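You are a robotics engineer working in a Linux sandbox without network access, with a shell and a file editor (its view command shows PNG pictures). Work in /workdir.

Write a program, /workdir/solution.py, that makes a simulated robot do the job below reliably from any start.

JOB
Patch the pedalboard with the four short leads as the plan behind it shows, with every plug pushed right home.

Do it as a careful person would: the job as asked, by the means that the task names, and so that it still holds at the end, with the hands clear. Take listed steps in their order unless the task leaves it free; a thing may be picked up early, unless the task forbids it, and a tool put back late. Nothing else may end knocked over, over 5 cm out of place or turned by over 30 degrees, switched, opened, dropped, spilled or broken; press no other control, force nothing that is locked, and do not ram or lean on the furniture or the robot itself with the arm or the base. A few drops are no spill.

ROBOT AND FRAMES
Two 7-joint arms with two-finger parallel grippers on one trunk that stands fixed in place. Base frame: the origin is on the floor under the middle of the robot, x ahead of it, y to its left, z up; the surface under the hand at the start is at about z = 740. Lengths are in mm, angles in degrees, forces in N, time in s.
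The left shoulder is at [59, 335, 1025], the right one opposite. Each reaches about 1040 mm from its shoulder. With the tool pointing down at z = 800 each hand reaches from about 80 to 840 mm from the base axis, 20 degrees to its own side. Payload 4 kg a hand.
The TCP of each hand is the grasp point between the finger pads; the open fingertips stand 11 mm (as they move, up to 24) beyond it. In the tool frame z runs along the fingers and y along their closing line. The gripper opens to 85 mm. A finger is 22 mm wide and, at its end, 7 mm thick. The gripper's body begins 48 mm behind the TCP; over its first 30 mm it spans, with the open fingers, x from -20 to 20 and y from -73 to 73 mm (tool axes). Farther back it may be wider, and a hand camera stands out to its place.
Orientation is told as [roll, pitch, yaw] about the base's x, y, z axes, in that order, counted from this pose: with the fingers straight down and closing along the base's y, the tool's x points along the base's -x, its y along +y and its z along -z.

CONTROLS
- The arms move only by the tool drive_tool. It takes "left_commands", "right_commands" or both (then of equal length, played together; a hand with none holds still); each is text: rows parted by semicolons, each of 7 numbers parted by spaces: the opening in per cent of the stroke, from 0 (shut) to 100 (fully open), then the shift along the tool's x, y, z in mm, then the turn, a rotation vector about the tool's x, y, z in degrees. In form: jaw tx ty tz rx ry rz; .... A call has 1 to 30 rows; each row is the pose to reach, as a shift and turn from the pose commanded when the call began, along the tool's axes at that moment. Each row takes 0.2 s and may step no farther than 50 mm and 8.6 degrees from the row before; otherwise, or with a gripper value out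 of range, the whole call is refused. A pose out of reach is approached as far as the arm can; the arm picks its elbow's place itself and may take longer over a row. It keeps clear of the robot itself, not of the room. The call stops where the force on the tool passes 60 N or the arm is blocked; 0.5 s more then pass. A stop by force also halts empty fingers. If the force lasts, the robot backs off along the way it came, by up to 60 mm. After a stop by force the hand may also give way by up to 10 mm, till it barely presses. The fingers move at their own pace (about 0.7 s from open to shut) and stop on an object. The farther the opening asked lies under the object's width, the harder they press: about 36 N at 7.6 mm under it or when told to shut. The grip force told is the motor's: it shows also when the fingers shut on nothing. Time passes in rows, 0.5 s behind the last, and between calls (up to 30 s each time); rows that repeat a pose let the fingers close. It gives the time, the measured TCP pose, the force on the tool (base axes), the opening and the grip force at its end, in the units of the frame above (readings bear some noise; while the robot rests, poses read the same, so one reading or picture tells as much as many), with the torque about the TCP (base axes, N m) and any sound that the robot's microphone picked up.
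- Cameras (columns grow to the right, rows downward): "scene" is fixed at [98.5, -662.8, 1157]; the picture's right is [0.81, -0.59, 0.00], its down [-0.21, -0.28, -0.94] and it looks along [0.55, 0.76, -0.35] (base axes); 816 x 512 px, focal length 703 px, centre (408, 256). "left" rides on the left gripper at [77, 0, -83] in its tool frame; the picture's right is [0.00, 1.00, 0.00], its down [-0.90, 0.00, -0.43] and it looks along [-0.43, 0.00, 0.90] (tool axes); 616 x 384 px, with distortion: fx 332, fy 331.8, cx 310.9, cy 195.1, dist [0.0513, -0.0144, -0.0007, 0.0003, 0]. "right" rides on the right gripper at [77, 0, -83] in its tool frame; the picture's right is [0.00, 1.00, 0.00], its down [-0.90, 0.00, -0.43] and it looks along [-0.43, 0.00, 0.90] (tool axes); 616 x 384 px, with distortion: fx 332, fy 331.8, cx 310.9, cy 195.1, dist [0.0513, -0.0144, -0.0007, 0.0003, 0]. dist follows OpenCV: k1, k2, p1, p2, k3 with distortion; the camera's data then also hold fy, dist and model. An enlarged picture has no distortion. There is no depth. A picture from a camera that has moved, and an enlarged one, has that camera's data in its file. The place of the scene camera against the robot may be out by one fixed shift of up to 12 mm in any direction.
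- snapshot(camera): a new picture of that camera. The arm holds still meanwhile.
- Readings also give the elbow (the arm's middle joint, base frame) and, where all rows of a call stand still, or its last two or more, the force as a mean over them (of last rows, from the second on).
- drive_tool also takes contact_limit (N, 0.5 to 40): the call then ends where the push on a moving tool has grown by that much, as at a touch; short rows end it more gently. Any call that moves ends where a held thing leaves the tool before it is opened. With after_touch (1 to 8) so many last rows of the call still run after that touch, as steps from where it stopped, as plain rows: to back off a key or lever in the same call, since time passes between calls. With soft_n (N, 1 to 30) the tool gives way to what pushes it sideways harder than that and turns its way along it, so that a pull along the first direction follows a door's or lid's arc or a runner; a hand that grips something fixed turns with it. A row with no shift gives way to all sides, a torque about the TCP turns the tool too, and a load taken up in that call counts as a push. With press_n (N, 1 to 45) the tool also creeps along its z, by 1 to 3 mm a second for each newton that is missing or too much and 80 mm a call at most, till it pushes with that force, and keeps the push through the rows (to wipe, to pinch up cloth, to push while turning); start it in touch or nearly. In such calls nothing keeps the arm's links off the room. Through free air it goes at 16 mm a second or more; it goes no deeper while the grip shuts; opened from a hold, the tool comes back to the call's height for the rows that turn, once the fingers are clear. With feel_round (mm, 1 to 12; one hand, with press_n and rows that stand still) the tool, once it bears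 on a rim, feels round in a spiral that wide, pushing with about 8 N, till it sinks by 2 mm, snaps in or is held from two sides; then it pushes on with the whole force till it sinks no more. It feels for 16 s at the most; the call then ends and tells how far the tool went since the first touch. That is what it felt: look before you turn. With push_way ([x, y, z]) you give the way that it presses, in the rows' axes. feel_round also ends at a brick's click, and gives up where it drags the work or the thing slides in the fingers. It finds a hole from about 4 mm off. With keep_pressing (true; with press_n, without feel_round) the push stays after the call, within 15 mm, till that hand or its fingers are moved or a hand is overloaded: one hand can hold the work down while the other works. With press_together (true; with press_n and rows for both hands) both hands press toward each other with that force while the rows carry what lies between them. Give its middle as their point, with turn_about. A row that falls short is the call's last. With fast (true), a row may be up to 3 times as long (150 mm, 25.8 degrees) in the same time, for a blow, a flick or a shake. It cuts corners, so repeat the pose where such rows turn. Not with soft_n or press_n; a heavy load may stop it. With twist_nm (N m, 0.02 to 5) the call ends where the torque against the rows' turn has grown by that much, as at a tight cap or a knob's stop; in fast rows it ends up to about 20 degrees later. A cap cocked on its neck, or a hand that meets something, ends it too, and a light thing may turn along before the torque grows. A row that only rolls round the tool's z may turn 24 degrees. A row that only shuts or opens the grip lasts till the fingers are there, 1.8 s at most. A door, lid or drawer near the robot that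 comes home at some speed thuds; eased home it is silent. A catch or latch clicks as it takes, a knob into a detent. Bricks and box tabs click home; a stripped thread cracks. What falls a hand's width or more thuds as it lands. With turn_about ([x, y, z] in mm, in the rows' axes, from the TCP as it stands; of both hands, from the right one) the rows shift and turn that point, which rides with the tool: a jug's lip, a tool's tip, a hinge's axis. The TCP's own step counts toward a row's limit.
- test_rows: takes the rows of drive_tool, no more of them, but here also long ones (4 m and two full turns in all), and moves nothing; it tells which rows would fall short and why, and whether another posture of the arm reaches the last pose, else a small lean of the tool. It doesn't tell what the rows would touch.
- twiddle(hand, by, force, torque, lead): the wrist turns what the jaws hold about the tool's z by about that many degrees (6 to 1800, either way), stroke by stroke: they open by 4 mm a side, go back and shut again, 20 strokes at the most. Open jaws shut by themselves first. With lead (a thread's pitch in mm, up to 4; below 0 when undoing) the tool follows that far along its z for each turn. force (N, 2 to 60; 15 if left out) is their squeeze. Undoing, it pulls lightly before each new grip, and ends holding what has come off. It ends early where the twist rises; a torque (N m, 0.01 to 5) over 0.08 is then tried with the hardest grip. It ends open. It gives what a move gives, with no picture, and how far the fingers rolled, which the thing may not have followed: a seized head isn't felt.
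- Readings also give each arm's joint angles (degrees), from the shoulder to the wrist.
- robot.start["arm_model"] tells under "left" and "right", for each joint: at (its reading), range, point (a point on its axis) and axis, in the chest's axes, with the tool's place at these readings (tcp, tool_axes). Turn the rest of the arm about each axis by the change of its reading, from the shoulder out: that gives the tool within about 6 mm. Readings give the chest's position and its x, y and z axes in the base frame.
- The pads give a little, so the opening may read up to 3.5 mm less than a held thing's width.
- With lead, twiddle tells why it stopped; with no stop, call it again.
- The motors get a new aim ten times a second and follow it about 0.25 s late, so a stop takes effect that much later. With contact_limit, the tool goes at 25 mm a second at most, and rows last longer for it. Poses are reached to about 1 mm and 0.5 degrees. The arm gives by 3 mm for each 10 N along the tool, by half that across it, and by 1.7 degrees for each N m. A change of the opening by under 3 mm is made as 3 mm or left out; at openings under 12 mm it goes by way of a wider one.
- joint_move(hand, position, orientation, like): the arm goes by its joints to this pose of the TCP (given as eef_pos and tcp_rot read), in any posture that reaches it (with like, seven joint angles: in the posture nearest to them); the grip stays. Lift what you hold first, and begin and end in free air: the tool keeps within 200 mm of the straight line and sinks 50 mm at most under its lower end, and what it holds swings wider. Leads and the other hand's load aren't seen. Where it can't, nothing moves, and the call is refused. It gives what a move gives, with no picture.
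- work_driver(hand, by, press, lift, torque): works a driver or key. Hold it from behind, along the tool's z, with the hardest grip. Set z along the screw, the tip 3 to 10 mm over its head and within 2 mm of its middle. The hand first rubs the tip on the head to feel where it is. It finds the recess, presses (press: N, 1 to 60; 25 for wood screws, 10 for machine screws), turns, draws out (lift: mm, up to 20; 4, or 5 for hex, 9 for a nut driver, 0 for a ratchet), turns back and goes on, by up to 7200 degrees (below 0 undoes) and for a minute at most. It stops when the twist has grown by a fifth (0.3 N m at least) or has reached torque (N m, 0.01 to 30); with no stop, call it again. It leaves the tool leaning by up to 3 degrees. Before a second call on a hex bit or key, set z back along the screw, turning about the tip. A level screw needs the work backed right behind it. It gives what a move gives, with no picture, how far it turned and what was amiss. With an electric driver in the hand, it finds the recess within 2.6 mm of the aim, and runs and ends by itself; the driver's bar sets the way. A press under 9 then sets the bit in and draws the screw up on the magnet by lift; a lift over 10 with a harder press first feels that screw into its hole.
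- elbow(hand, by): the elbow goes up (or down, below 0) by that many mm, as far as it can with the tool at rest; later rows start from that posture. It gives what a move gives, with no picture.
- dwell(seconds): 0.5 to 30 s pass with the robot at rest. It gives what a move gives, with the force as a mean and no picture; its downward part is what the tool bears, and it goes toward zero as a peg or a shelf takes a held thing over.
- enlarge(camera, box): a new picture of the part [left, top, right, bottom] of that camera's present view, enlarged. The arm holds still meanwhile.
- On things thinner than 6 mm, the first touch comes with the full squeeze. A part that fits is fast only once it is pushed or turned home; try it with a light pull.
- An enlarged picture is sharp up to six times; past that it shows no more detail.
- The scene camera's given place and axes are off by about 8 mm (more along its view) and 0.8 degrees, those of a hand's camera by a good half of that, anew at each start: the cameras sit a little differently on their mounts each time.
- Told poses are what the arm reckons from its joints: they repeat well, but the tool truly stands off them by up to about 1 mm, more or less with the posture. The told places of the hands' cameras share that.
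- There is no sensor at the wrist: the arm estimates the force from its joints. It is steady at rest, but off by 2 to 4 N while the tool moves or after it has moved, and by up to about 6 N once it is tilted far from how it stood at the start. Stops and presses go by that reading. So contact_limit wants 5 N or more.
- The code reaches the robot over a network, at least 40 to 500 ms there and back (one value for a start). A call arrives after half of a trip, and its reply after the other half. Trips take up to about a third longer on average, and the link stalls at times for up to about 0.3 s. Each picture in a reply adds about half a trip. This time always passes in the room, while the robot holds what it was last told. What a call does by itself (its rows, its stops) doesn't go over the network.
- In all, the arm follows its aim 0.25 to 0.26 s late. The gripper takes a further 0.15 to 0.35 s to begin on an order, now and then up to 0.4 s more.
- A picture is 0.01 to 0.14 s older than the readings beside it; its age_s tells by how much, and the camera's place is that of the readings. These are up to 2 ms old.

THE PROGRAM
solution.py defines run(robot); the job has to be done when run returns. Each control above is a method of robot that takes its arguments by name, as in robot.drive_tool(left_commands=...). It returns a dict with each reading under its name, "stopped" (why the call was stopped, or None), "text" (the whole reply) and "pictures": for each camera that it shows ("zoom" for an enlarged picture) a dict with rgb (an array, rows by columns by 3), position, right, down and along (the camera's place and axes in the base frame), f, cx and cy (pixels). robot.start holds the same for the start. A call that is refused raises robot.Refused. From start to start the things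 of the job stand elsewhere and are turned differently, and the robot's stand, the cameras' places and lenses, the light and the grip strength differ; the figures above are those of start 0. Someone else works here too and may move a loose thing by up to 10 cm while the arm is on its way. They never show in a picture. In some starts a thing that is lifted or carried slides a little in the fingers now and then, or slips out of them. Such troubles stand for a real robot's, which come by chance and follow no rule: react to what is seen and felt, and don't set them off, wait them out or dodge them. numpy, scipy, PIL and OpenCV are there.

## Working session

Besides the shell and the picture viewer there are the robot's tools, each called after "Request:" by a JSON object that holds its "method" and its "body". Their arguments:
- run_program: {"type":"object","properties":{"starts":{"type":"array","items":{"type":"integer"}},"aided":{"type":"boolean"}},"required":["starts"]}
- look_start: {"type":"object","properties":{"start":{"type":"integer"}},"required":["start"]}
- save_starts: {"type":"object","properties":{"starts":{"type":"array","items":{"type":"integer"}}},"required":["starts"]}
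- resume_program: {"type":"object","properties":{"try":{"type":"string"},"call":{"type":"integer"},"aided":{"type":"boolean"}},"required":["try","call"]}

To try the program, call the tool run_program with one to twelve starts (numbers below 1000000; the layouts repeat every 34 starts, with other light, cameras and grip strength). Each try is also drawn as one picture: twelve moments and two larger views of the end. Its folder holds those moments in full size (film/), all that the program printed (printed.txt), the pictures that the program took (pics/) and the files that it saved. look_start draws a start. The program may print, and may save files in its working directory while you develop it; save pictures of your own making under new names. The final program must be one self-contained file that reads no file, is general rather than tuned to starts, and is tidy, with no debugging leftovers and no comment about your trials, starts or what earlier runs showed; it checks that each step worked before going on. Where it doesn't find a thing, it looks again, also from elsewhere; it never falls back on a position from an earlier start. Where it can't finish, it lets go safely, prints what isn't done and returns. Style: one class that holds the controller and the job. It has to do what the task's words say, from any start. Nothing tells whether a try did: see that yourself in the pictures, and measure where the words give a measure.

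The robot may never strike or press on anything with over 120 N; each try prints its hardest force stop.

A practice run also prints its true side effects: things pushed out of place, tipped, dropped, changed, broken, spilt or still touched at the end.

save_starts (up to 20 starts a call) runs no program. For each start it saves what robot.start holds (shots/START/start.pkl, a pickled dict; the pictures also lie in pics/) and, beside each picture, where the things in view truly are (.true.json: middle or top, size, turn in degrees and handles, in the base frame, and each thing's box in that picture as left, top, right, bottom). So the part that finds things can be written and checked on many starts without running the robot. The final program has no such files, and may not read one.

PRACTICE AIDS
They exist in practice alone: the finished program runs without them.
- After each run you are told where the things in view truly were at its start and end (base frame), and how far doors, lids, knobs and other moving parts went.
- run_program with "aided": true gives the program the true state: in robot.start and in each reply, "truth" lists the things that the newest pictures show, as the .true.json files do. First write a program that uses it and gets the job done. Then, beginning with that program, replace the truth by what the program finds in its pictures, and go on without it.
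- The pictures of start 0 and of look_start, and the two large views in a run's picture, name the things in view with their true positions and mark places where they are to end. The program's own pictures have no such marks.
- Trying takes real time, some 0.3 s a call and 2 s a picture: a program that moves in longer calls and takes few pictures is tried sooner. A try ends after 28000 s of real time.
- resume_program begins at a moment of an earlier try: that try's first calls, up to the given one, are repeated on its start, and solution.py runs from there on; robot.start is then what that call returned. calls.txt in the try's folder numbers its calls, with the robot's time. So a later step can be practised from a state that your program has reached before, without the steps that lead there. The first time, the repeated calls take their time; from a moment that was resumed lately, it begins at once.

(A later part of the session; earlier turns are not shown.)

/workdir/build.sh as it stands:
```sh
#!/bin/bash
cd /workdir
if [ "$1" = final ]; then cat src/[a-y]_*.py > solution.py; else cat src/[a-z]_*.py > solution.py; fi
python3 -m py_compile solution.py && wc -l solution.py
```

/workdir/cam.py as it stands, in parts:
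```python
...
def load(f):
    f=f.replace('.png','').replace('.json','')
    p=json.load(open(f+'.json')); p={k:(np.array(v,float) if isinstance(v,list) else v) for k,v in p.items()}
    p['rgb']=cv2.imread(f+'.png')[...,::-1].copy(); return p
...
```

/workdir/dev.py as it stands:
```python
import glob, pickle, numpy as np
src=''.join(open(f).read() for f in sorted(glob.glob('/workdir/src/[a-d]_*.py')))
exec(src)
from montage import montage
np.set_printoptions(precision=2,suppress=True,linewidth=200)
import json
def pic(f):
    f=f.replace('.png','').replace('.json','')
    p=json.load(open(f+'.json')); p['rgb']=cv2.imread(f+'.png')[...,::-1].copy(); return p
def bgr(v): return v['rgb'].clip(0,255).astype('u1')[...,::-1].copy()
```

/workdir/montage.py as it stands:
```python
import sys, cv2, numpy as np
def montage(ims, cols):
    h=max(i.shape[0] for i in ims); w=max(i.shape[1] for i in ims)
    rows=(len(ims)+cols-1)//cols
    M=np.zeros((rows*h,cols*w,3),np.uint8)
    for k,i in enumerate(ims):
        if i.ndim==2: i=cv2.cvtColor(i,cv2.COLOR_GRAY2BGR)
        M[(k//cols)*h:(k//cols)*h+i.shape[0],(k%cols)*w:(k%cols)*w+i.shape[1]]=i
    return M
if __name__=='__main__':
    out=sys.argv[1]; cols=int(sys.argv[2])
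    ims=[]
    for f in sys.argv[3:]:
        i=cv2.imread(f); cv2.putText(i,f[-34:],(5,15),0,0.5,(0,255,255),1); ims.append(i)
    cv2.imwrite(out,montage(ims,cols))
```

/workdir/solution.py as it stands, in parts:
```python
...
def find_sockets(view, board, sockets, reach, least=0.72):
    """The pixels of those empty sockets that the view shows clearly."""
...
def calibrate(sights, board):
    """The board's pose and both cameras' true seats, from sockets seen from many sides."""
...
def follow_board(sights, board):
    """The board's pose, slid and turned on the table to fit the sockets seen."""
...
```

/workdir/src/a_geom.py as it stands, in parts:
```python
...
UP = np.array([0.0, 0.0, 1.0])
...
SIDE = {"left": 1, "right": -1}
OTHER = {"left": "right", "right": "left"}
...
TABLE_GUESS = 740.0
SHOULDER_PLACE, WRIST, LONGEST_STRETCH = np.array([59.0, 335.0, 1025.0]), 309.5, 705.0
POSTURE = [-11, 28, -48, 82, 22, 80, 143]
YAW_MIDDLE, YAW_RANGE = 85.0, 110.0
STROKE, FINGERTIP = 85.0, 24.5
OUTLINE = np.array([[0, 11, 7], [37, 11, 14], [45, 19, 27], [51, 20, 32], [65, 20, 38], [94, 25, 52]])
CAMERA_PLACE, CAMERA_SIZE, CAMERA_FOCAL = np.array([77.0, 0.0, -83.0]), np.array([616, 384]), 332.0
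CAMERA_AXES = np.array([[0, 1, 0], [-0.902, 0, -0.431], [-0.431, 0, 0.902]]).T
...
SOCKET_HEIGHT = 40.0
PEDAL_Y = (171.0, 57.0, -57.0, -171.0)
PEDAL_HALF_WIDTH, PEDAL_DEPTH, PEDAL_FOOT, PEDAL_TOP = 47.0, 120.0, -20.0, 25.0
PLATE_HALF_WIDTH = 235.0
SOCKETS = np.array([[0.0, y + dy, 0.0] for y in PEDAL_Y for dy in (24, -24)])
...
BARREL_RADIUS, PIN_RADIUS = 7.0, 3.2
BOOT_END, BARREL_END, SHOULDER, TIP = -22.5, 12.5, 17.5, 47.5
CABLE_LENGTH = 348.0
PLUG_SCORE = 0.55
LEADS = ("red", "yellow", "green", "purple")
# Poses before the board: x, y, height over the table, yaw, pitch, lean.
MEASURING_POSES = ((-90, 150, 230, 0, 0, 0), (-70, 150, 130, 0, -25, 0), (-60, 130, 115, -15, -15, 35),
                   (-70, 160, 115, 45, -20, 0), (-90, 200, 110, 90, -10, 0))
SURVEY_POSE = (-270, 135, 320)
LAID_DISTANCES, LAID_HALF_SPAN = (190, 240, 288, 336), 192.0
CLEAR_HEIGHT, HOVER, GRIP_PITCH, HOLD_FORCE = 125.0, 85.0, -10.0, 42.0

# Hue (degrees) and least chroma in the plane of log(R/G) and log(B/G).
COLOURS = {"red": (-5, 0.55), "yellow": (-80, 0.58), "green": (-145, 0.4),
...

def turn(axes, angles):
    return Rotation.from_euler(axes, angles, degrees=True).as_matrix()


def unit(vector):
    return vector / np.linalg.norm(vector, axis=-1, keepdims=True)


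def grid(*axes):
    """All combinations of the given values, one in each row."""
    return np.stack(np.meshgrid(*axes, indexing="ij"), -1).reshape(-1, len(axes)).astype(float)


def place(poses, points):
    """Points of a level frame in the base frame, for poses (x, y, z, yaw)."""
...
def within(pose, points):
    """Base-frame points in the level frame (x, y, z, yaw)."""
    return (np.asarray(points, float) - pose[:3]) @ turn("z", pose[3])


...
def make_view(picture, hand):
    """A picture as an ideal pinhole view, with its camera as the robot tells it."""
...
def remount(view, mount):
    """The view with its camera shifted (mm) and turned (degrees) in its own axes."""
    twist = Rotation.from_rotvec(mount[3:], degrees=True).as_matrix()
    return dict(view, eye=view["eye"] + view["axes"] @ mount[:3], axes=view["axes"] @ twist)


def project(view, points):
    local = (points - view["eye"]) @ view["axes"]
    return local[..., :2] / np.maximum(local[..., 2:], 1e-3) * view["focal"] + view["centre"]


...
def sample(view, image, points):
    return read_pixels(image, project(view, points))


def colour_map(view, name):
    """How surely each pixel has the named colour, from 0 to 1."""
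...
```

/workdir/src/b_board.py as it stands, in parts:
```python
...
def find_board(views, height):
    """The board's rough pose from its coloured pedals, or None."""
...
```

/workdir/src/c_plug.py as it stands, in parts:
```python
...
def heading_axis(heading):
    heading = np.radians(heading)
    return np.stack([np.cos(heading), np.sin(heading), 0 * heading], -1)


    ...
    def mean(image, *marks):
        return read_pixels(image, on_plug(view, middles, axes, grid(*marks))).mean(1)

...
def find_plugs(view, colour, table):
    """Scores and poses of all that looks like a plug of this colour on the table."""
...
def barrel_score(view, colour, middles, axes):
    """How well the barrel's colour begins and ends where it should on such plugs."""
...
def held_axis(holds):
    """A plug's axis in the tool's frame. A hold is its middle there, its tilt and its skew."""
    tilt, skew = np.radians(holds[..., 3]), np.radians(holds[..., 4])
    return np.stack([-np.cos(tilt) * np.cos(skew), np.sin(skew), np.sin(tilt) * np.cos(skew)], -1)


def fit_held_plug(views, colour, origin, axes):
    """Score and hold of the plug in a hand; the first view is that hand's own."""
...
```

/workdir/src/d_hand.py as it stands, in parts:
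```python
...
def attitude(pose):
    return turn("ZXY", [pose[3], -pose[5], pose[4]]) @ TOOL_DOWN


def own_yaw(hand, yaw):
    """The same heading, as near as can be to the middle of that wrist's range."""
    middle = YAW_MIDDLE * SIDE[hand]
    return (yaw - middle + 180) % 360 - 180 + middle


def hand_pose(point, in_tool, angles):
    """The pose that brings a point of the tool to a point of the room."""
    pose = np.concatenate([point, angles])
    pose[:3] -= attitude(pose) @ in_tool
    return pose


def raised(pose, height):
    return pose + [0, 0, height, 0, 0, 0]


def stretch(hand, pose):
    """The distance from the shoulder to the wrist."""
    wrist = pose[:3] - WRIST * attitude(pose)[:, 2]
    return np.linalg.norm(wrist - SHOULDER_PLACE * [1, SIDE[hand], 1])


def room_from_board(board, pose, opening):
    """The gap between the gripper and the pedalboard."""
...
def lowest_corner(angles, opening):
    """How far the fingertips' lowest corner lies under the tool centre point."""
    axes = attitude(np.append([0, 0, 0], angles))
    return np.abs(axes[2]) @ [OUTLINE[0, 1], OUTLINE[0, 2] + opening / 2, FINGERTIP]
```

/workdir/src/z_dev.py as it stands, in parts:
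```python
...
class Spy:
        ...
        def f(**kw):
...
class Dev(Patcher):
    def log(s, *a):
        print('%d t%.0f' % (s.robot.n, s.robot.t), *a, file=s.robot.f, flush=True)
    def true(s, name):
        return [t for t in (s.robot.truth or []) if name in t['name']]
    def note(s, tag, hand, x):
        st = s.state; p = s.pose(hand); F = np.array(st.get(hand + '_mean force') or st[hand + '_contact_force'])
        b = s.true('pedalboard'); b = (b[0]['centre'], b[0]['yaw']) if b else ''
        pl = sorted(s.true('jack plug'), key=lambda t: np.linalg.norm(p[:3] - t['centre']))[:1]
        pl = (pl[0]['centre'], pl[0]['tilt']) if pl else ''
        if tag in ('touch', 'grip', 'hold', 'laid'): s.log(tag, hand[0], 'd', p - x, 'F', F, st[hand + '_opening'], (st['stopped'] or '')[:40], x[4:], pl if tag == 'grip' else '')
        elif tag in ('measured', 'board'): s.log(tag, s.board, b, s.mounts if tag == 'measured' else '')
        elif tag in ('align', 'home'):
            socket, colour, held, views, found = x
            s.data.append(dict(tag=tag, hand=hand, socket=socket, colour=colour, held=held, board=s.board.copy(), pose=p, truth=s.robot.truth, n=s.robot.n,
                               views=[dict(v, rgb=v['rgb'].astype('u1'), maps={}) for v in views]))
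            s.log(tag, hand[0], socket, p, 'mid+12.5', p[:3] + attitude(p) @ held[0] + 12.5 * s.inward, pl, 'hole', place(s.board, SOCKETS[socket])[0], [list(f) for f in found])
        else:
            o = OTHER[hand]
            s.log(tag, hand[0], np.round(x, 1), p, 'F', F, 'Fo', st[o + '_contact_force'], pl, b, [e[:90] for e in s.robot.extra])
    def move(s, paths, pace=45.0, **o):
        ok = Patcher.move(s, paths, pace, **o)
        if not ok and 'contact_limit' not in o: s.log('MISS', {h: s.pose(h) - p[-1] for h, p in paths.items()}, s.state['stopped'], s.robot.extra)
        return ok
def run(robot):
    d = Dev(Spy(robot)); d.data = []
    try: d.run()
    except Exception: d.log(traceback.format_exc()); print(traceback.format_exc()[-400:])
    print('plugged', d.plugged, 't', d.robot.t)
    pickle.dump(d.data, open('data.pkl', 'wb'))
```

View /workdir/v/a.png

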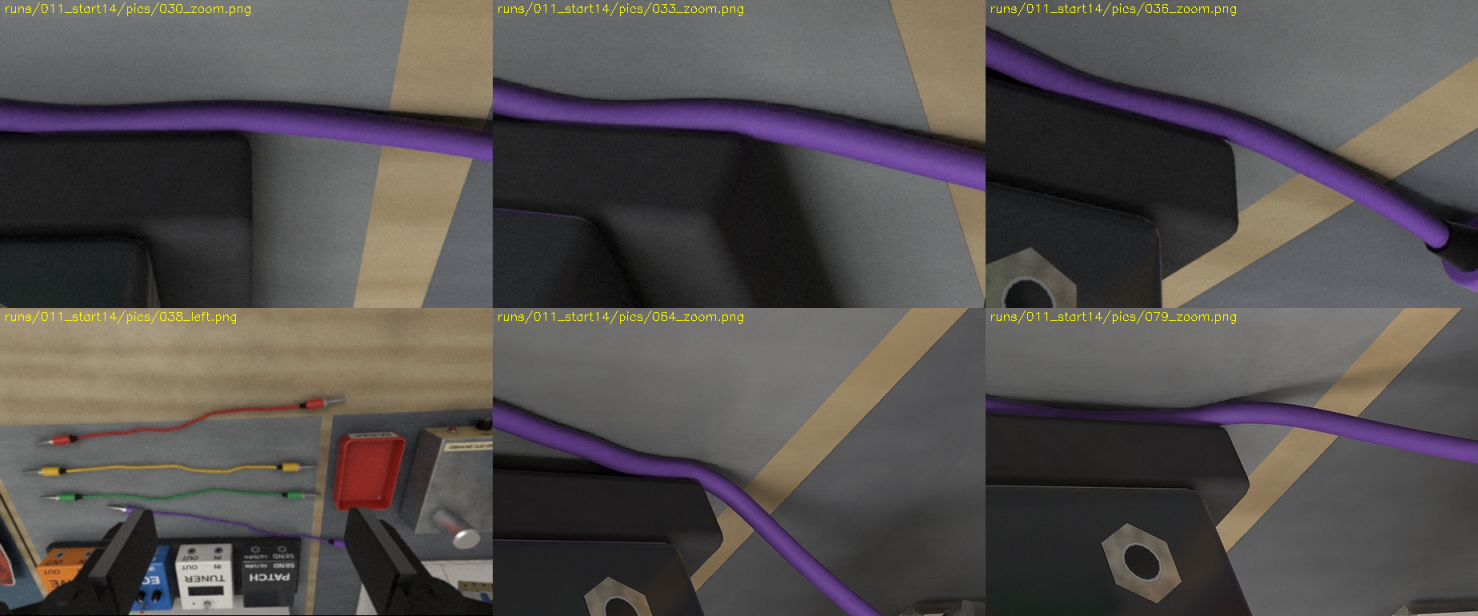

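```bash
cd /workdir && ls runs/010_start0/pics | head -16 | tr '\n' ' '; python3 - <<'E'
import cv2
from montage import montage
import glob
fs=sorted(glob.glob('runs/010_start0/pics/*left.png'))[:4]
print(fs)
cv2.imwrite('v/a.png',montage([cv2.imread(f)[::-1,::-1] for f in fs],2))
E
python3 - <<'E'
import json,glob
for s in range(0,34,3):
    t=json.load(open(glob.glob(f'/workdir/shots/{s}/pics/*scene*.true.json')[0]))
    th=t['things'] if isinstance(t,dict) else t
    print(s,[ (x['name'][:19],x.get('centre'),x.get('size'),x.get('yaw'),x.get('tilt')) for x in th if 'pedalboard' in x['name'] or 'plan' in x['name']])
E
```

```text
000_left.json 000_left.png 000_right.json 000_right.png 000_scene.json 000_scene.png 002_left.json 002_left.png 003_right.json 003_right.png 005_left.json 005_left.png 006_right.json 006_right.png 009_left.json 009_left.png ['runs/010_start0/pics/000_left.png', 'runs/010_start0/pics/002_left.png', 'runs/010_start0/pics/005_left.png', 'runs/010_start0/pics/009_left.png']
0 []
3 []
6 []
9 [('pedalboard', [725.0, 2.0, 781.0], [470.0, 140.0, 82.0], -90.0, 0)]
12 []
15 [('pedalboard', [732.0, 3.0, 781.0], [470.0, 140.0, 82.0], -93.0, 0)]
18 []
21 []
24 []
27 [('pedalboard', [745.0, -8.0, 781.0], [470.0, 140.0, 82.0], -88.0, 0)]
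30 []
33 []
```

View /workdir/v/a.png

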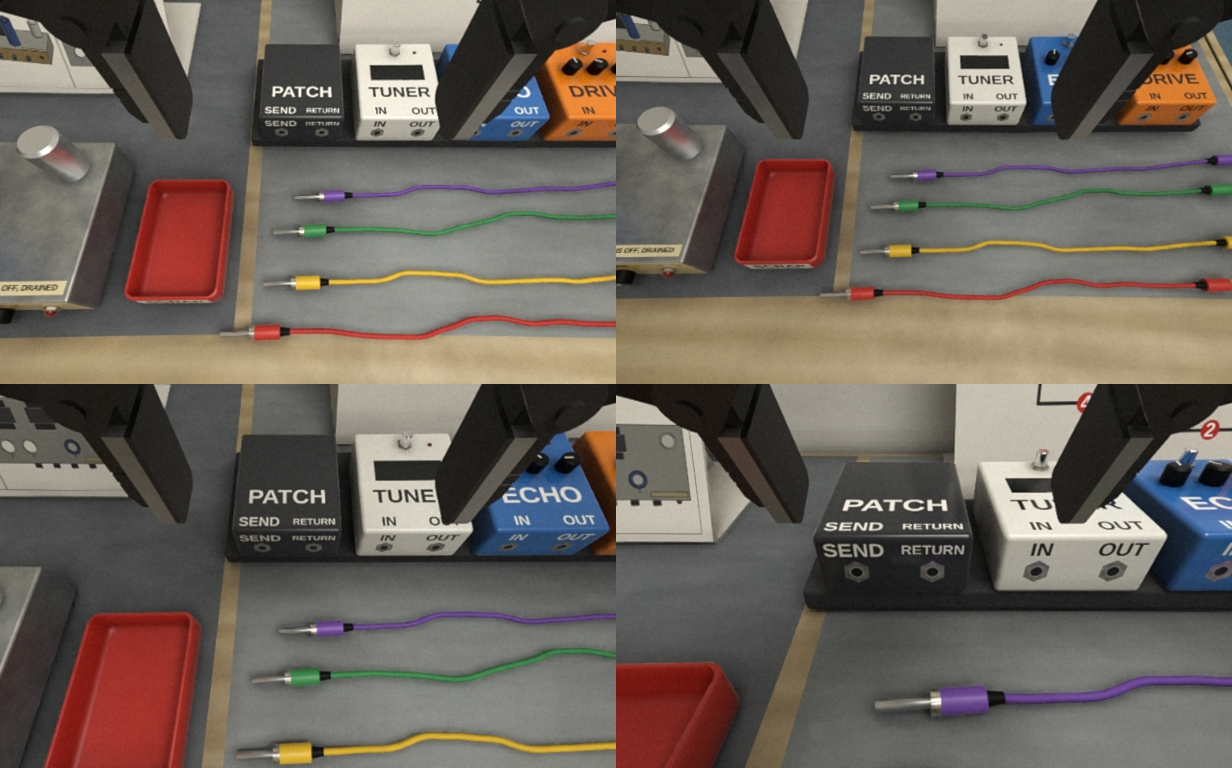

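```bash
cd /workdir && cp src/e_job.py v/e_job_old.py && cat >> src/c_plug.py <<'E'


def fit_seated_plug(views, colour, board, socket):
    """How far a plug of that colour stands out from home in a socket; None if none is in it."""
    shifts = grid(np.arange(-8, 28, 0.4), np.arange(-3, 3.5, 1), [0])
    middles = place(board, SOCKETS[socket] - [SHOULDER, 0, 0] - shifts)
    scores = np.array([barrel_score(view, colour, middles, heading_axis(board[3])) for view in views])
    score = scores.mean(0)
    return shifts[score > score.max() - 0.04, 0].mean() if scores.min(0).max() > 0.55 else None
E
cat > t8.py <<'E'
from dev import *
import os,sys
run=sys.argv[1]
D=pickle.load(open(f'runs/{run}/data.pkl','rb'))
import re
l=[x for x in open(f'runs/{run}/log.txt') if 'measured' in x][0]
m=[np.array([float(v) for v in s.split(',')]) for s in re.findall(r'array\(\[(.*?)\]\)',l)]
d=f'runs/{run}/pics/'; fs=sorted(os.listdir(d)); L=[int(f[:3]) for f in fs if f.endswith('left.png')]
b=D[0]['board']
for n in L:
    if os.path.exists(d+'%03d_right.png'%(n+1)) and n>100:
        vs=[remount(make_view(pic(d+'%03d_left'%n),'left'),m[0]),remount(make_view(pic(d+'%03d_right'%(n+1)),'right'),m[1])]
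        if vs[0]['eye'][2]<1120: continue
        print(n,[(s,c[0],round(g,1)) for s in range(8) for c in LEADS for g in [fit_seated_plug(vs,c,b,s)] if g is not None], find_board(vs,b[2])-b)
E
python3 t8.py 010_start0; python3 t8.py 010_start3
```

```text
118 [] [ 5.38  0.32  0.   -0.55]
154 [(0, 'p', np.float64(-1.4))] [ 5.1   0.75 -0.   -0.6 ]
188 [(0, 'p', np.float64(-1.3))] [ 5.9   0.75  0.   -0.67]
222 [(0, 'p', np.float64(-1.5))] [ 5.43  0.41  0.   -0.77]
256 [(0, 'p', np.float64(-1.6)), (3, 'g', np.float64(-0.1))] [ 5.43  0.75 -0.   -0.82]
290 [(0, 'p', np.float64(-1.9)), (3, 'g', np.float64(-1.1)), (4, 'y', np.float64(-0.7))] [ 5.1   0.5   0.   -0.39]
322 [(0, 'p', np.float64(-1.6)), (3, 'g', np.float64(-0.8)), (4, 'y', np.float64(0.1))] [ 5.43  0.41  0.   -0.82]
354 [(0, 'p', np.float64(-1.1)), (3, 'g', np.float64(-1.0)), (4, 'y', np.float64(0.6))] [ 5.38  0.75  0.   -0.7 ]
386 [(0, 'p', np.float64(-2.2)), (1, 'r', np.float64(0.3)), (3, 'g', np.float64(-1.1)), (4, 'y', np.float64(-0.2))] [ 6.3   0.75  0.   -0.87]
118 [] [ 4.05  0.79  0.   -0.53]
152 [(0, 'p', np.float64(-1.7))] [ 4.62  1.22  0.   -0.68]
186 [(0, 'p', np.float64(-2.1))] [ 4.05  0.79  0.   -0.37]
221 [(0, 'p', np.float64(-2.1)), (3, 'g', np.float64(-1.0))] [ 4.55  0.79  0.   -0.37]
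237 [(0, 'p', np.float64(-1.9)), (3, 'g', np.float64(-1.0))] [ 4.05  0.79  0.   -0.37]
254 [(0, 'p', np.float64(-1.9)), (3, 'g', np.float64(-0.9))] [ 3.8   1.04  0.   -0.28]
270 [(0, 'p', np.float64(-2.4)), (3, 'g', np.float64(-1.3))] [ 4.72  1.13  0.   -0.37]
303 [(0, 'p', np.float64(-2.4)), (3, 'g', np.float64(-1.2)), (4, 'y', np.float64(-0.2))] [ 4.45  0.79  0.   -0.27]
335 [(0, 'p', np.float64(-1.9)), (3, 'g', np.float64(-0.9)), (4, 'y', np.float64(0.3))] [ 4.25  0.79  0.   -0.47]
367 [(0, 'p', np.float64(-1.9)), (3, 'g', np.float64(-0.7)), (4, 'y', np.float64(0.3))] [ 3.55  0.96  0.   -0.37]
400 [(0, 'p', np.float64(-2.2)), (3, 'g', np.float64(-1.3)), (4, 'y', np.float64(-0.2))] [ 4.85  1.19  0.   -0.67]
```

```bash
cd /workdir && python3 - <<'E'
import re
s=open('src/c_plug.py').read()
s=s[:s.index('def fit_seated_plug')]+'''def fit_seated_plug(view, colour, board, socket):
    """Score of a plug of that colour in a socket, and how far it stands out from home."""
    shifts = grid(np.arange(-8, 28, 0.4), np.arange(-3, 3.5, 1), [0])
    middles = place(board, SOCKETS[socket] - [SHOULDER, 0, 0] - shifts)
    score = barrel_score(view, colour, middles, heading_axis(board[3]))
    return score.max(), shifts[score > score.max() - 0.04, 0].mean()


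def caught_at(views, colour, board):
    """Where along the board a lead lies hard against its foot, or None."""
    ys = np.arange(-PLATE_HALF_WIDTH, PLATE_HALF_WIDTH + 1, 5)
    points = place(board, grid([-CABLE_RADIUS], ys, [CABLE_RADIUS - SOCKET_HEIGHT]))
    touching = np.max([sample(view, colour_map(view, colour), points) for view in views], 0) > 0.5
    return ys[touching].mean() if touching.any() else None
'''
open('src/c_plug.py','w').write(s)
s=open('src/a_geom.py').read()
s=s.replace('CABLE_LENGTH = 348.0','CABLE_LENGTH, CABLE_RADIUS = 348.0, 3.0')
s=s.replace('(190, 240, 288, 336)','(130, 255, 315, 360)')
s=s.replace('''MEASURING_POSES = ((-90, 150, 230, 0, 0, 0), (-70, 150, 130, 0, -25, 0), (-60, 130, 115, -15, -15, 35),
                   (-70, 160, 115, 45, -20, 0), (-90, 200, 110, 90, -10, 0))
SURVEY_POSE = (-270, 135, 320)
''','''INSPECTING_POSE, SURVEY_POSE = (-80, 135, 215), (-270, 135, 320)
MEASURING_POSES = (INSPECTING_POSE, (-70, 150, 130, 0, -25, 0), (-60, 130, 115, -15, -15, 35),
                   (-70, 160, 115, 45, -20, 0), (-90, 200, 110, 90, -10, 0))
READING_POSES = ((-40, 125, 210, -10, -52), (-40, 150, 260, -20, -45), (-90, 125, 190, 0, -50))
''')
s=s.replace('''def turn(axes, angles):''','''def require(condition, trouble):
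    if not condition:
        raise RuntimeError(trouble)


def turn(axes, angles):''')
open('src/a_geom.py','w').write(s)
s=open('src/d_hand.py').read()
s=s.replace('''def raised(pose, height):
    return pose + [0, 0, height, 0, 0, 0]
''','''def shifted(pose, shift):
    return pose + np.append(shift, [0, 0, 0])


def raised(pose, height):
    return shifted(pose, height * UP)


def drawn_back(pose, distance):
    """The pose, moved back along its fingers."""
    return shifted(pose, -distance * attitude(pose)[:, 2])


def on_held_plug(hold, along):
    """A point on a held plug's axis, in the tool's frame."""
    return hold[:3] + along * held_axis(hold)


def can_turn_to(hand, heading):
    return abs(own_yaw(hand, heading) - YAW_MIDDLE * SIDE[hand]) <= YAW_RANGE
''')
open('src/d_hand.py','w').write(s)
E
cat > src/e_job.py <<'E'


class Patcher:
    """Drives both arms and does the job."""

    def __init__(self, robot):
        self.robot = robot
        self.state = robot.start
        self.opening = dict.fromkeys(SIDE, STROKE)
        self.mounts = dict.fromkeys(SIDE, np.zeros(6))
        self.board = None
        self.views = []
        self.tried = {}
        self.standing = {}
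        self.home = set()

    # ------------------------------------------------------------ moving

    def call(self, control, **arguments):
        try:
            self.state = getattr(self.robot, control)(**arguments)
        except self.robot.Refused as refusal:
            raise RuntimeError(f"{control} was refused: {refusal}") from refusal

    def pose(self, hand):
        axes = Rotation.from_euler("xyz", self.state[hand + "_tcp_rot"], degrees=True)
        yaw, roll, pitch = axes.as_euler("ZXY", degrees=True)
        return np.array([*self.state[hand + "_eef_pos"], own_yaw(hand, yaw), pitch, -roll])

    def drive(self, steps, **options):
        """One call in which each given hand passes through its poses, one in each row."""
        for hand, poses in steps.items():
            now = self.pose(hand)
            back = attitude(now).T
            rows = [[100 * self.opening[hand] / STROKE, *back @ (pose[:3] - now[:3]),
                     *Rotation.from_matrix(back @ attitude(pose)).as_rotvec(degrees=True)] for pose in poses]
            options[hand + "_commands"] = ";".join(" ".join(f"{v:.2f}" for v in row) for row in rows)
        self.call("drive_tool", **options)

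    def travel(self, paths, pace=45.0, **options):
        """Take the hands along their paths together; False if something stopped them."""
        hands = list(paths)
        steps = [np.array([self.pose(hand) for hand in hands])]
        for leg in range(max(len(path) for path in paths.values())):
            begin, end = steps[-1], np.array([paths[h][min(leg, len(paths[h]) - 1)] for h in hands])
            shift, twist = np.linalg.norm((end - begin).reshape(-1, 2, 3), axis=2).max(0)
            count = int(np.ceil(max(shift / pace, twist / 7.5, 1)))
            steps += [begin + (end - begin) * k / count for k in range(1, count + 1)]
        steps = np.array(steps)
        if len(steps) > 30 or np.abs(steps[..., 3] - steps[0, :, 3]).max() > 150:
            return all(self.travel(dict(zip(hands, half.swapaxes(0, 1))), pace + 1, **options)
                       for half in np.array_split(steps[1:], 2))
        self.drive(dict(zip(hands, steps[1:].swapaxes(0, 1))), **options)
        return not self.state["stopped"]

    def move(self, paths, pace=45.0, **options):
        """Travel through free air, and make sure that the hands arrive."""
        for _ in range(2):
            require(self.travel(paths, pace, **options), f"a move ended early: {self.state['stopped']}")
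            paths = {hand: path[-1:] for hand, path in paths.items()}
            if max(np.abs(self.pose(hand) - path[0]).max() for hand, path in paths.items()) < 4:
                return
        raise RuntimeError("a hand did not reach its place")

    def grip(self, hands, opening):
        self.opening.update(dict.fromkeys(hands, opening))
        self.drive({hand: [self.pose(hand)] * 2 for hand in hands})

    def holds_plug(self, hand):
        return self.opening[hand] == 0 and abs(self.state[hand + "_opening"] - 2 * BARREL_RADIUS) < 2.5

    def press(self, hand, way, force, rows, shift=(0, 0, 0), **options):
        """Let a hand creep along a way till it pushes with that force; gives its travel."""
        begin = self.pose(hand)
        self.drive({hand: [shifted(begin, shift)] * rows}, press_n=force,
                   push_way=(attitude(begin).T @ way).tolist(), **options)
        return (self.pose(hand) - begin)[:3] @ way

    def at_board(self, hand, x, y, height, yaw=0, pitch=0, lean=0):
        """A pose before the board, mirrored for the right hand; height is over the table."""
        side = SIDE[hand]
        point = place(self.board, [x, side * y, height - SOCKET_HEIGHT])[0]
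        return np.array([*point, self.board[3] + side * yaw, pitch, side * lean])

    def way_up(self, hand):
        """The hand's pose, raised if need be till it clears the pedals."""
        pose = self.pose(hand)
        return raised(pose, max(0, self.table + CLEAR_HEIGHT - pose[2]))

    def let_go(self, hands):
        """Open the fingers a little and draw them back along themselves."""
        self.grip(hands, 24)
        self.travel({hand: [drawn_back(self.pose(hand), HOVER)] for hand in hands}, pace=30)

    def withdraw(self):
        """Put down what the hands still hold and take them up, clear of the pedals."""
        for hand in SIDE:
            if self.opening[hand] == 0 and self.state[hand + "_opening"] > 3:
                pose = self.pose(hand)
                low = self.table + lowest_corner(pose[3:], 14) + 2
                if room_from_board(self.board, raised(pose, low - pose[2]), 14) > 38:
                    self.travel({hand: [raised(pose, low - pose[2])]}, pace=5, contact_limit=8)
                self.let_go([hand])
        self.travel({hand: [self.way_up(hand)] for hand in SIDE}, pace=30)
        self.move({hand: [self.way_up(hand)] for hand in SIDE})

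    @property
    def table(self):
        return TABLE_GUESS if self.board is None else self.board[2] - SOCKET_HEIGHT

    @property
    def inward(self):
        return heading_axis(self.board[3])

    # ------------------------------------------------------------ looking

    def look(self, hand):
        picture = self.robot.snapshot(camera=hand)["pictures"][hand]
        return remount(make_view(picture, hand), self.mounts[hand])

    def look_closely(self, hand, points):
        """An enlarged view that holds these points."""
        pose = self.pose(hand)
        axes = attitude(pose)
        camera = remount({"eye": pose[:3] + axes @ CAMERA_PLACE, "axes": axes @ CAMERA_AXES,
                          "focal": CAMERA_FOCAL, "centre": CAMERA_SIZE / 2}, self.mounts[hand])
        pixels = project(camera, np.array(points))
        half = CAMERA_SIZE / 2 * np.clip(((np.ptp(pixels, axis=0) + 40) / CAMERA_SIZE).max(), 0.25, 1)
        middle = np.clip((pixels.min(0) + pixels.max(0)) / 2, half, CAMERA_SIZE - half)
        box = np.concatenate([middle - half, middle + half]).round().astype(int).tolist()
        picture = self.robot.enlarge(camera=hand, box=box)["pictures"]["zoom"]
        return remount(make_view(picture, hand), self.mounts[hand])

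    def look_from(self, pose, shift=(0, 0, 0)):
        """What both open hands see from that pose before the board."""
        self.opening = dict.fromkeys(SIDE, STROKE)
        self.move({hand: [self.way_up(hand), shifted(self.at_board(hand, *pose), shift)] for hand in SIDE})
        return [self.look(hand) for hand in SIDE]

    def empty_sockets(self, views, reach):
        empty = [s for s in range(len(SOCKETS)) if s not in self.standing]
        sights = [(view, find_sockets(view, self.board, empty, reach)) for view in views]
        return [(view, found) for view, found in sights if found]

    def follow(self, views, reach):
        """Correct the board's pose by the empty sockets in these views; gives those sockets."""
        sights = self.empty_sockets(views, reach)
        if sights:
            self.board = follow_board(sights, self.board)
        return {socket for _, found in sights for socket in found}

    def find_the_board(self):
        """Bring the arms into their working posture and find the board under them."""
        for hand in SIDE:
            if np.abs(np.subtract(self.state[hand + "_joint angles"], POSTURE)).max() > 50:
                self.call("joint_move", hand=hand, position=[470, 190 * SIDE[hand], TABLE_GUESS + 310],
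                          orientation=[0, 0, 0], like=POSTURE)
        for x, y in ((470, 0), (400, 80), (400, -80), (560, 0)):
            self.move({hand: [np.array([x, y + 160 * SIDE[hand], TABLE_GUESS + 310, 0, 0, 0])] for hand in SIDE})
            board = find_board([self.look(hand) for hand in SIDE], TABLE_GUESS + SOCKET_HEIGHT)
            if board is not None:
                self.board = board
                return
        raise RuntimeError("the pedalboard was not found")

    def measure_the_board(self):
        """Look at the sockets from several sides, which also tells how the cameras sit."""
        for _ in range(3):
            self.find_the_board()
            sights = [sight for pose in MEASURING_POSES for sight in self.empty_sockets(self.look_from(pose), 16)]
            if min(sum(len(found) for view, found in sights if view["hand"] == hand) for hand in SIDE) >= 8:
                board, mounts, error = calibrate(sights, self.board)
                self.note("measured", "left", (board, mounts, error))
                if error < 0.8:
                    self.board, self.mounts = board, mounts
                    return
        raise RuntimeError("the sockets could not be measured")

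    def read_the_plan(self):
        for pose in READING_POSES[:1]:
            self.look_from(pose)
            for hand in SIDE:
                self.look_closely(hand, place(self.board, [[240, 230, 40], [240, -230, 180]]))
        return (0, 2), (3, 6), (7, 4), (5, 1)

    def inspect(self):
        """See where the board is now, and which plugs stand in its sockets."""
        views = self.look_from(INSPECTING_POSE)
        rough = find_board(views, self.board[2])
        if rough is not None and np.abs(place(rough, SOCKETS) - place(self.board, SOCKETS)).max() > 14:
            self.board = rough
            views = self.look_from(INSPECTING_POSE)
        self.standing = {socket: self.standing[socket] for socket in self.standing if socket in self.home}
        empty = self.follow(views, 16)
        for socket, colour in self.tried.items():
            score, gap = fit_seated_plug(views[socket // 4], colour, self.board, socket)
            self.note("seated", "left", (socket, colour, score, gap, socket in empty))
            self.standing.pop(socket, None)
            if score > 0.65:
                self.standing[socket] = gap
            if self.standing.get(socket, np.inf) > 3:
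                self.home.discard(socket)
        return views

    def survey(self):
        """Look at the board and then over the leads."""
        self.views = self.inspect() + self.look_from(SURVEY_POSE)

    def lying_plugs(self, colour, views):
        """The poses of all plugs of that colour that lie on the table, the surest first."""
        seated = [place(self.board, SOCKETS[s] - [SHOULDER + gap, 0, 0]) for s, gap in self.standing.items()]
        found = []
        for view in views:
            for score, pose in find_plugs(view, colour, self.table):
                x, y, _ = within(self.board, pose[:3])
                line = unit(pose[:3] - view["eye"])
                behind_one = any(np.linalg.norm(np.cross(line, p - view["eye"])) < 14 for p in seated)
                on_board = x > 0 and abs(y) < PLATE_HALF_WIDTH
                if not (behind_one or on_board or x > 120 or abs(y) > 420):
                    found.append((score, pose))
        best = []
        for _, pose in sorted(found, key=lambda item: -item[0]):
            if all(np.linalg.norm(pose[:3] - other[:3]) > 13 for other in best):
                best.append(pose)
        return best

    def seek_plugs(self, colour):
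        """A lead's loose plugs from left to right; looks from elsewhere while one is missing."""
        count = 2 - sum(self.tried[socket] == colour for socket in self.standing)
        for shift in ((-70, 60, 0), (110, -90, 0), (110, 90, 0), (-70, -60, 0), None):
            plugs = self.lying_plugs(colour, self.views)
            if len(plugs) >= count:
                return sorted(plugs[:count], key=lambda pose: -pose[1])
            require(shift, f"a plug of the {colour} lead was not found")
            self.views += self.look_from(SURVEY_POSE, shift)

    # ------------------------------------------------------------ picking up

    def grasp_pose(self, hand, plug, pitch):
        """Pose and opening for taking a lying plug, leaning as little as the board allows."""
        for lean in sorted(range(-27, 28, 3), key=abs):
            opening = 28.0 if lean == 0 else 21.0
            angles = [own_yaw(hand, plug[3]), pitch, lean]
            pose = hand_pose(plug[:3], [0, 0, 0], angles)
            along = attitude(pose)[:, 2]
            pose[:3] += along * (self.table + lowest_corner(angles, opening) - pose[2]) / along[2]
            if room_from_board(self.board, pose, opening) > 4:
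                break
        return pose, opening

    def hover(self, plugs, pitch):
        """Take each hand over its plug."""
        paths = {}
        for hand, plug in plugs.items():
            require(can_turn_to(hand, plug[3]), f"the {hand} hand cannot turn as its plug lies")
            pose, self.opening[hand] = self.grasp_pose(hand, plug, pitch)
            paths[hand] = [self.way_up(hand), drawn_back(pose, HOVER)]
        self.move(paths)

    def pick(self, hand, colour, plug, pitch):
        """From over a plug: look, reach down to the table and take it by the barrel."""
        for _ in range(3):
            seen = self.lying_plugs(colour, [self.look(hand)])
            seen = min(seen, key=lambda pose: np.linalg.norm(pose[:3] - plug[:3]), default=None)
            if seen is None or np.linalg.norm(seen[:3] - plug[:3]) > 130:
                self.note("unseen", hand, plug)
                return False
            moved, plug = np.linalg.norm(seen[:3] - plug[:3]), seen
            if moved < 12:
                break
            self.hover({hand: plug}, pitch)
        pose, self.opening[hand] = self.grasp_pose(hand, plug, pitch)
        self.move({hand: [drawn_back(pose, 55), drawn_back(pose, 20)]}, pace=25)
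        if self.travel({hand: [drawn_back(pose, 3)]}, pace=5, contact_limit=8):
            self.travel({hand: [raised(pose, -4)]}, pace=1.5, contact_limit=6)
        self.note("touch", hand, pose)
        if self.pose(hand)[2] - pose[2] < 7:
            self.travel({hand: [raised(self.pose(hand), 2.0)]})
            self.grip([hand], 0)
            self.note("grip", hand, pose)
            if self.holds_plug(hand):
                return True
        self.let_go([hand])
        return False

    def pull_free(self, colour, y):
        """Draw a lead out from under the board's edge while the other hand stops the board."""
        stopper = "left" if y > 0 else "right"
        hand, side = OTHER[stopper], SIDE[stopper]
        plug = dict(zip(SIDE, self.seek_plugs(colour)))[hand]
        face = place(self.board, [0, side * PEDAL_Y[0], 8])[0]
        stop = hand_pose(face, [-OUTLINE[0, 1], 0, FINGERTIP], [self.board[3], -20, 0])
        near = shifted(stop, -12 * self.inward)
        self.opening[stopper] = 0
        self.move({stopper: [self.way_up(stopper), raised(near, 70), near]})
        self.travel({stopper: [stop]}, pace=2, contact_limit=6)
        self.hover({hand: plug}, 0)
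        require(self.pick(hand, colour, plug, 0), f"the {colour} lead was not picked up")
        pose = raised(self.pose(hand), 6)
        catch = place(self.board, [0, y, pose[2] - self.board[2]])[0]
        heading = self.board[3] - side * 125
        taut = np.linalg.norm(pose[:3] - catch)
        swung = np.array([*catch + (taut - 5) * heading_axis(heading), heading, *pose[4:]])
        self.travel({hand: [pose, swung, shifted(swung, 65 * heading_axis(heading))]}, pace=12, contact_limit=28)
        self.note("pulled", hand, swung)
        self.let_go([hand])
        self.travel({stopper: [near]})

    def lay_out(self, colour, distance):
        """Lay a lead straight, at that distance before the board, with one hand at each end."""
        plugs = dict(zip(SIDE, self.seek_plugs(colour)))
        self.hover(plugs, 0)
        held = [hand for hand, plug in plugs.items() if self.pick(hand, colour, plug, 0)]
        require(held, f"the {colour} lead was not picked up")
        lifts, carries = {}, {}
        for hand in held:
            pose = self.pose(hand)
            goal = self.at_board(hand, -distance, LAID_HALF_SPAN, pose[2] - self.table + 1, 90)
            goal[4:] = pose[4:]
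            away = shifted(pose, self.inward * (-25 if abs(pose[5]) > 2 else 0))
            lifts[hand] = [raised(away, 3), raised(away, 35)]
            carries[hand] = [raised(goal, 35), raised(goal, 8), goal]
        self.move(lifts, pace=8, contact_limit=10)
        self.move(carries, pace=25)
        self.let_go(held)

    def clear_the_front(self):
        """Lay the leads side by side where the patched ones will not cover them."""
        self.survey()
        lying = {colour: np.mean([within(self.board, plug[:3])[0] for plug in self.seek_plugs(colour)])
                 for colour in LEADS}
        order = sorted(LEADS, key=lying.get, reverse=True)
        for colour, distance in reversed(list(zip(order, LAID_DISTANCES))):
            for attempt in range(5):
                places = [within(self.board, plug[:3]) for plug in self.seek_plugs(colour)]
                if all(abs(x + distance) < 20 and abs(abs(y) - LAID_HALF_SPAN) < 30 for x, y, _ in places):
                    break
                y = caught_at(self.views[:2], colour, self.board)
                self.note("caught", "left", (colour, y))
                if y is not None and attempt < 2:
                    self.attempt(self.pull_free, colour, y)
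                else:
                    self.attempt(self.lay_out, colour, distance)
        return order

    # ------------------------------------------------------------ plugging in

    def hold_the_board(self, hand, socket):
        """Press on the bare front of a pedal's top, beside that socket."""
        side = SIDE[hand]
        spots = [y + dy for y in PEDAL_Y for dy in range(-32, 33, 4)]
        y = min(spots, key=lambda spot: abs(spot - SOCKETS[socket, 1] - side * 135))

        def over(height):
            point = place(self.board, [22, y, PEDAL_TOP + height])[0]
            return hand_pose(point, [0, 0, FINGERTIP], [self.board[3], -5, 35 * side])

        self.opening[hand] = 0
        self.move({hand: [self.way_up(hand), shifted(over(70), -40 * self.inward)]})
        self.follow([self.look(hand)], 14)
        self.move({hand: [over(40), over(12)]}, pace=25)
        self.press(hand, -UP, 10, 4)
        self.note("rest", hand, over(4))
        require(abs(self.pose(hand)[2] - over(4)[2]) < 6, "the hand did not come to rest on the pedal")
        self.press(hand, -UP, HOLD_FORCE, 7, shift=-8 * self.inward, keep_pressing=True)
        self.note("hold", hand, over(4))

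    def aim(self, hand, socket, hold, gap):
        """The pose that puts a held plug's tip at that gap before a socket."""
        tip, hole = on_held_plug(hold, TIP), place(self.board, SOCKETS[socket])[0]
        for lean in range(10, 41, 3):
            angles = [self.board[3], -hold[3], lean * SIDE[hand]]
            if stretch(hand, hand_pose(hole + 45 * self.inward, tip, angles)) < LONGEST_STRETCH:
                break
        return hand_pose(hole - gap * self.inward, tip, angles)

    def line_up(self, hand, colour, socket, hold):
        """Look at the held plug and at the hole till the one points at the other."""
        for _ in range(4):
            require(self.holds_plug(hand), f"the {colour} plug slipped out of the fingers")
            pose = self.pose(hand)
            axes = attitude(pose)
            ends = [pose[:3] + axes @ on_held_plug(hold, BOOT_END - 10), place(self.board, SOCKETS[socket] + 8 * UP)[0]]
            views = [self.look_closely(h, ends) for h in (hand, OTHER[hand])]
            score, hold = fit_held_plug(views, colour, pose[:3], axes)
            seen = self.follow(views[:1], 8)
            self.note("align", hand, (socket, colour, hold, views, score, seen))
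            require(score > 0.55 and -12 < hold[3] < 38, f"the {colour} plug lies badly in the fingers")
            goal = self.aim(hand, socket, hold, AIMING_GAP)
            self.move({hand: [goal]})
            if socket in seen and np.abs(goal - pose).max() < 4:
                return hold
        raise RuntimeError(f"the {colour} plug could not be lined up with its socket")

    def enter(self, hand, socket, hold):
        """Ease the tip into the hole; True once it is well in."""
        self.move({hand: [self.aim(hand, socket, hold, 3)]}, pace=8)
        depth = self.press(hand, self.inward, 9, 8, soft_n=2) - 3
        self.note("soft", hand, depth)
        if depth < 7:
            depth += self.press(hand, self.inward, 10, 5, feel_round=5)
            self.note("feel", hand, depth)
        return depth > 7

    def push_home(self, hand, socket):
        """Push till the plug has snapped in and goes no farther, then ease off and let go."""
        for force in (26, 30, 34, 38):
            travel = self.press(hand, self.inward, force, 8, soft_n=4)
            self.note("firm", hand, travel)
            if "snap" in self.state["text"]:
                self.home.add(socket)
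            if socket in self.home and travel < 3:
                break
        self.press(hand, self.inward, 2, 5)
        self.let_go([hand])

    def plug_in(self, colour, pair):
        """Put a lead's next plug in; of two, first the one that draws the other along."""
        ends = list(zip(self.seek_plugs(colour), [s for s in sorted(pair) if s not in self.standing]))
        spans = [np.linalg.norm(place(self.board, SOCKETS[s]) - other[:3]) for (_, s), (other, _) in zip(ends, ends[::-1])]
        plug, socket = ends[np.argmax(spans)]
        hand = "left" if socket == min(pair) else "right"
        self.hold_the_board(OTHER[hand], socket)
        self.hover({hand: plug}, GRIP_PITCH)
        require(self.pick(hand, colour, plug, GRIP_PITCH), f"the {colour} plug was not picked up")
        hold = USUAL_HOLD
        self.move({hand: [raised(self.pose(hand), 60), raised(self.aim(hand, socket, hold, 32), 30),
                          self.aim(hand, socket, hold, AIMING_GAP)]}, pace=25)
        self.tried[socket] = colour
        for _ in range(3):
            hold = self.line_up(hand, colour, socket, hold)
            if self.enter(hand, socket, hold):
                return self.push_home(hand, socket)
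            self.move({hand: [self.aim(hand, socket, hold, AIMING_GAP)]}, pace=10)
        raise RuntimeError(f"the {colour} plug did not enter its socket")

    def push_again(self, socket, hand):
        """Take a plug that stands in its socket anew, and push it home."""
        self.hold_the_board(OTHER[hand], socket)
        pose = self.aim(hand, socket, USUAL_HOLD, self.standing[socket] + SHOULDER - TIP + 2)
        self.opening[hand] = 26
        self.move({hand: [self.way_up(hand), drawn_back(pose, HOVER), drawn_back(pose, 25)]})
        self.move({hand: [pose]}, pace=5, contact_limit=8)
        self.grip([hand], 0)
        require(self.holds_plug(hand), "a plug in its socket was not gripped")
        self.push_home(hand, socket)

    def attempt(self, step, *arguments):
        """Try a step. However it ends, take the hands up and see how things stand."""
        try:
            step(*arguments)
        except RuntimeError as trouble:
            print(trouble)
            self.note("trouble", "left", trouble)
        self.withdraw()
        self.survey()

    def patch(self, colour, pair):
        for _ in range(8):
            if self.home.issuperset(pair):
                return
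            proud = [s for s in pair if s in self.standing and s not in self.home]
            if proud:
                self.attempt(self.push_again, proud[0], "left" if proud[0] == min(pair) else "right")
            else:
                self.attempt(self.plug_in, colour, pair)

    def note(self, *args):
        pass

    def run(self):
        try:
            self.measure_the_board()
            plan = self.read_the_plan()
            order = self.clear_the_front()
            for colour, pair in 2 * list(zip(order, plan)):
                self.patch(colour, pair)
        except RuntimeError as trouble:
            print(trouble)
            self.note("gave up", "left", trouble)
            self.withdraw()
        print("not done:", [s for s in range(8) if s not in self.home])


def run(robot):
    Patcher(robot).run()
E
python3 - <<'E'
s=open('/workdir/src/a_geom.py').read()
s=s.replace('''125.0, 85.0, -10.0, 42.0
''','''125.0, 85.0, -10.0, 42.0
USUAL_HOLD, AIMING_GAP = np.array([-2.0, 0.0, 19.0, 9.5, 0.0]), 16.0
''')
open('/workdir/src/a_geom.py','w').write(s)
s=open('/workdir/src/z_dev.py').read()
s=s[:s.index('    def note(s')]+'''    def note(s, tag, hand, x):
        st = s.state; p = s.pose(hand); F = np.array(st.get(hand + '_mean force') or st[hand + '_contact_force'])
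        b = s.true('pedalboard'); b = (b[0]['centre'], b[0]['yaw']) if b else ''
        pl = sorted(s.true('jack plug'), key=lambda t: np.linalg.norm(p[:3] - t['centre']))[:1]
        pl = (pl[0]['centre'], pl[0]['tilt']) if pl else ''
        if tag in ('touch', 'grip', 'hold', 'rest', 'pulled'): s.log(tag, hand[0], 'd', p - x, 'F', F, st[hand + '_opening'], (st['stopped'] or '')[:40], within(s.board, x[:3]), x[3:], pl if tag == 'grip' else '', b if tag == 'pulled' else '')
        elif tag == 'measured': s.log(tag, x[0], b, x[1], round(x[2], 2)); s.data.append(dict(tag=tag, board=x[0], mounts=x[1]))
        elif tag == 'seated': s.seated.append('%d%s %.2f %.1f%s' % (x[0], x[1][0], x[2], x[3], 'E' * x[4]))
        elif tag == 'align':
            socket, colour, hold, views, score, seen = x
            s.data.append(dict(tag=tag, hand=hand, socket=socket, colour=colour, held=hold, board=s.board.copy(), pose=p, truth=s.robot.truth, n=s.robot.n))
            s.log(tag, hand[0], socket, colour, '%.2f' % score, hold, 'corr', s.aim(hand, socket, hold, AIMING_GAP) - p, 'err', (p[:3] + attitude(p) @ on_held_plug(hold, 12.5) - pl[0]) if pl else '', seen)
        elif tag in ('soft', 'feel', 'firm'):
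            s.log(tag, hand[0], np.round(x, 1), 'F', F, 'Fo', st[OTHER[hand] + '_contact_force'][2], pl, b, [e[:70] for e in s.robot.extra])
        else: s.log(tag.upper(), x, s.robot.extra if tag != 'caught' else '')
    def inspect(s):
        s.seated = []; v = Patcher.inspect(s); b = s.true('pedalboard')
        s.log('inspect', s.board, (b[0]['centre'], b[0]['yaw']) if b else '', ' | '.join(s.seated), sorted(s.home))
        s.data.append(dict(tag='inspect', board=s.board.copy(), n=s.robot.n))
        return v
def run(robot):
    d = Dev(Spy(robot)); d.data = []
    try: d.run()
    except Exception: d.log(traceback.format_exc()); print(traceback.format_exc()[-400:])
    print('t', d.robot.t)
    pickle.dump(d.data, open('data.pkl', 'wb'))
'''
open('/workdir/src/z_dev.py','w').write(s)
E
./build.sh; python3 -m pyflakes solution.py 2>&1 | head
```

```text
977 solution.py
python3.13: No module named pyflakes
```

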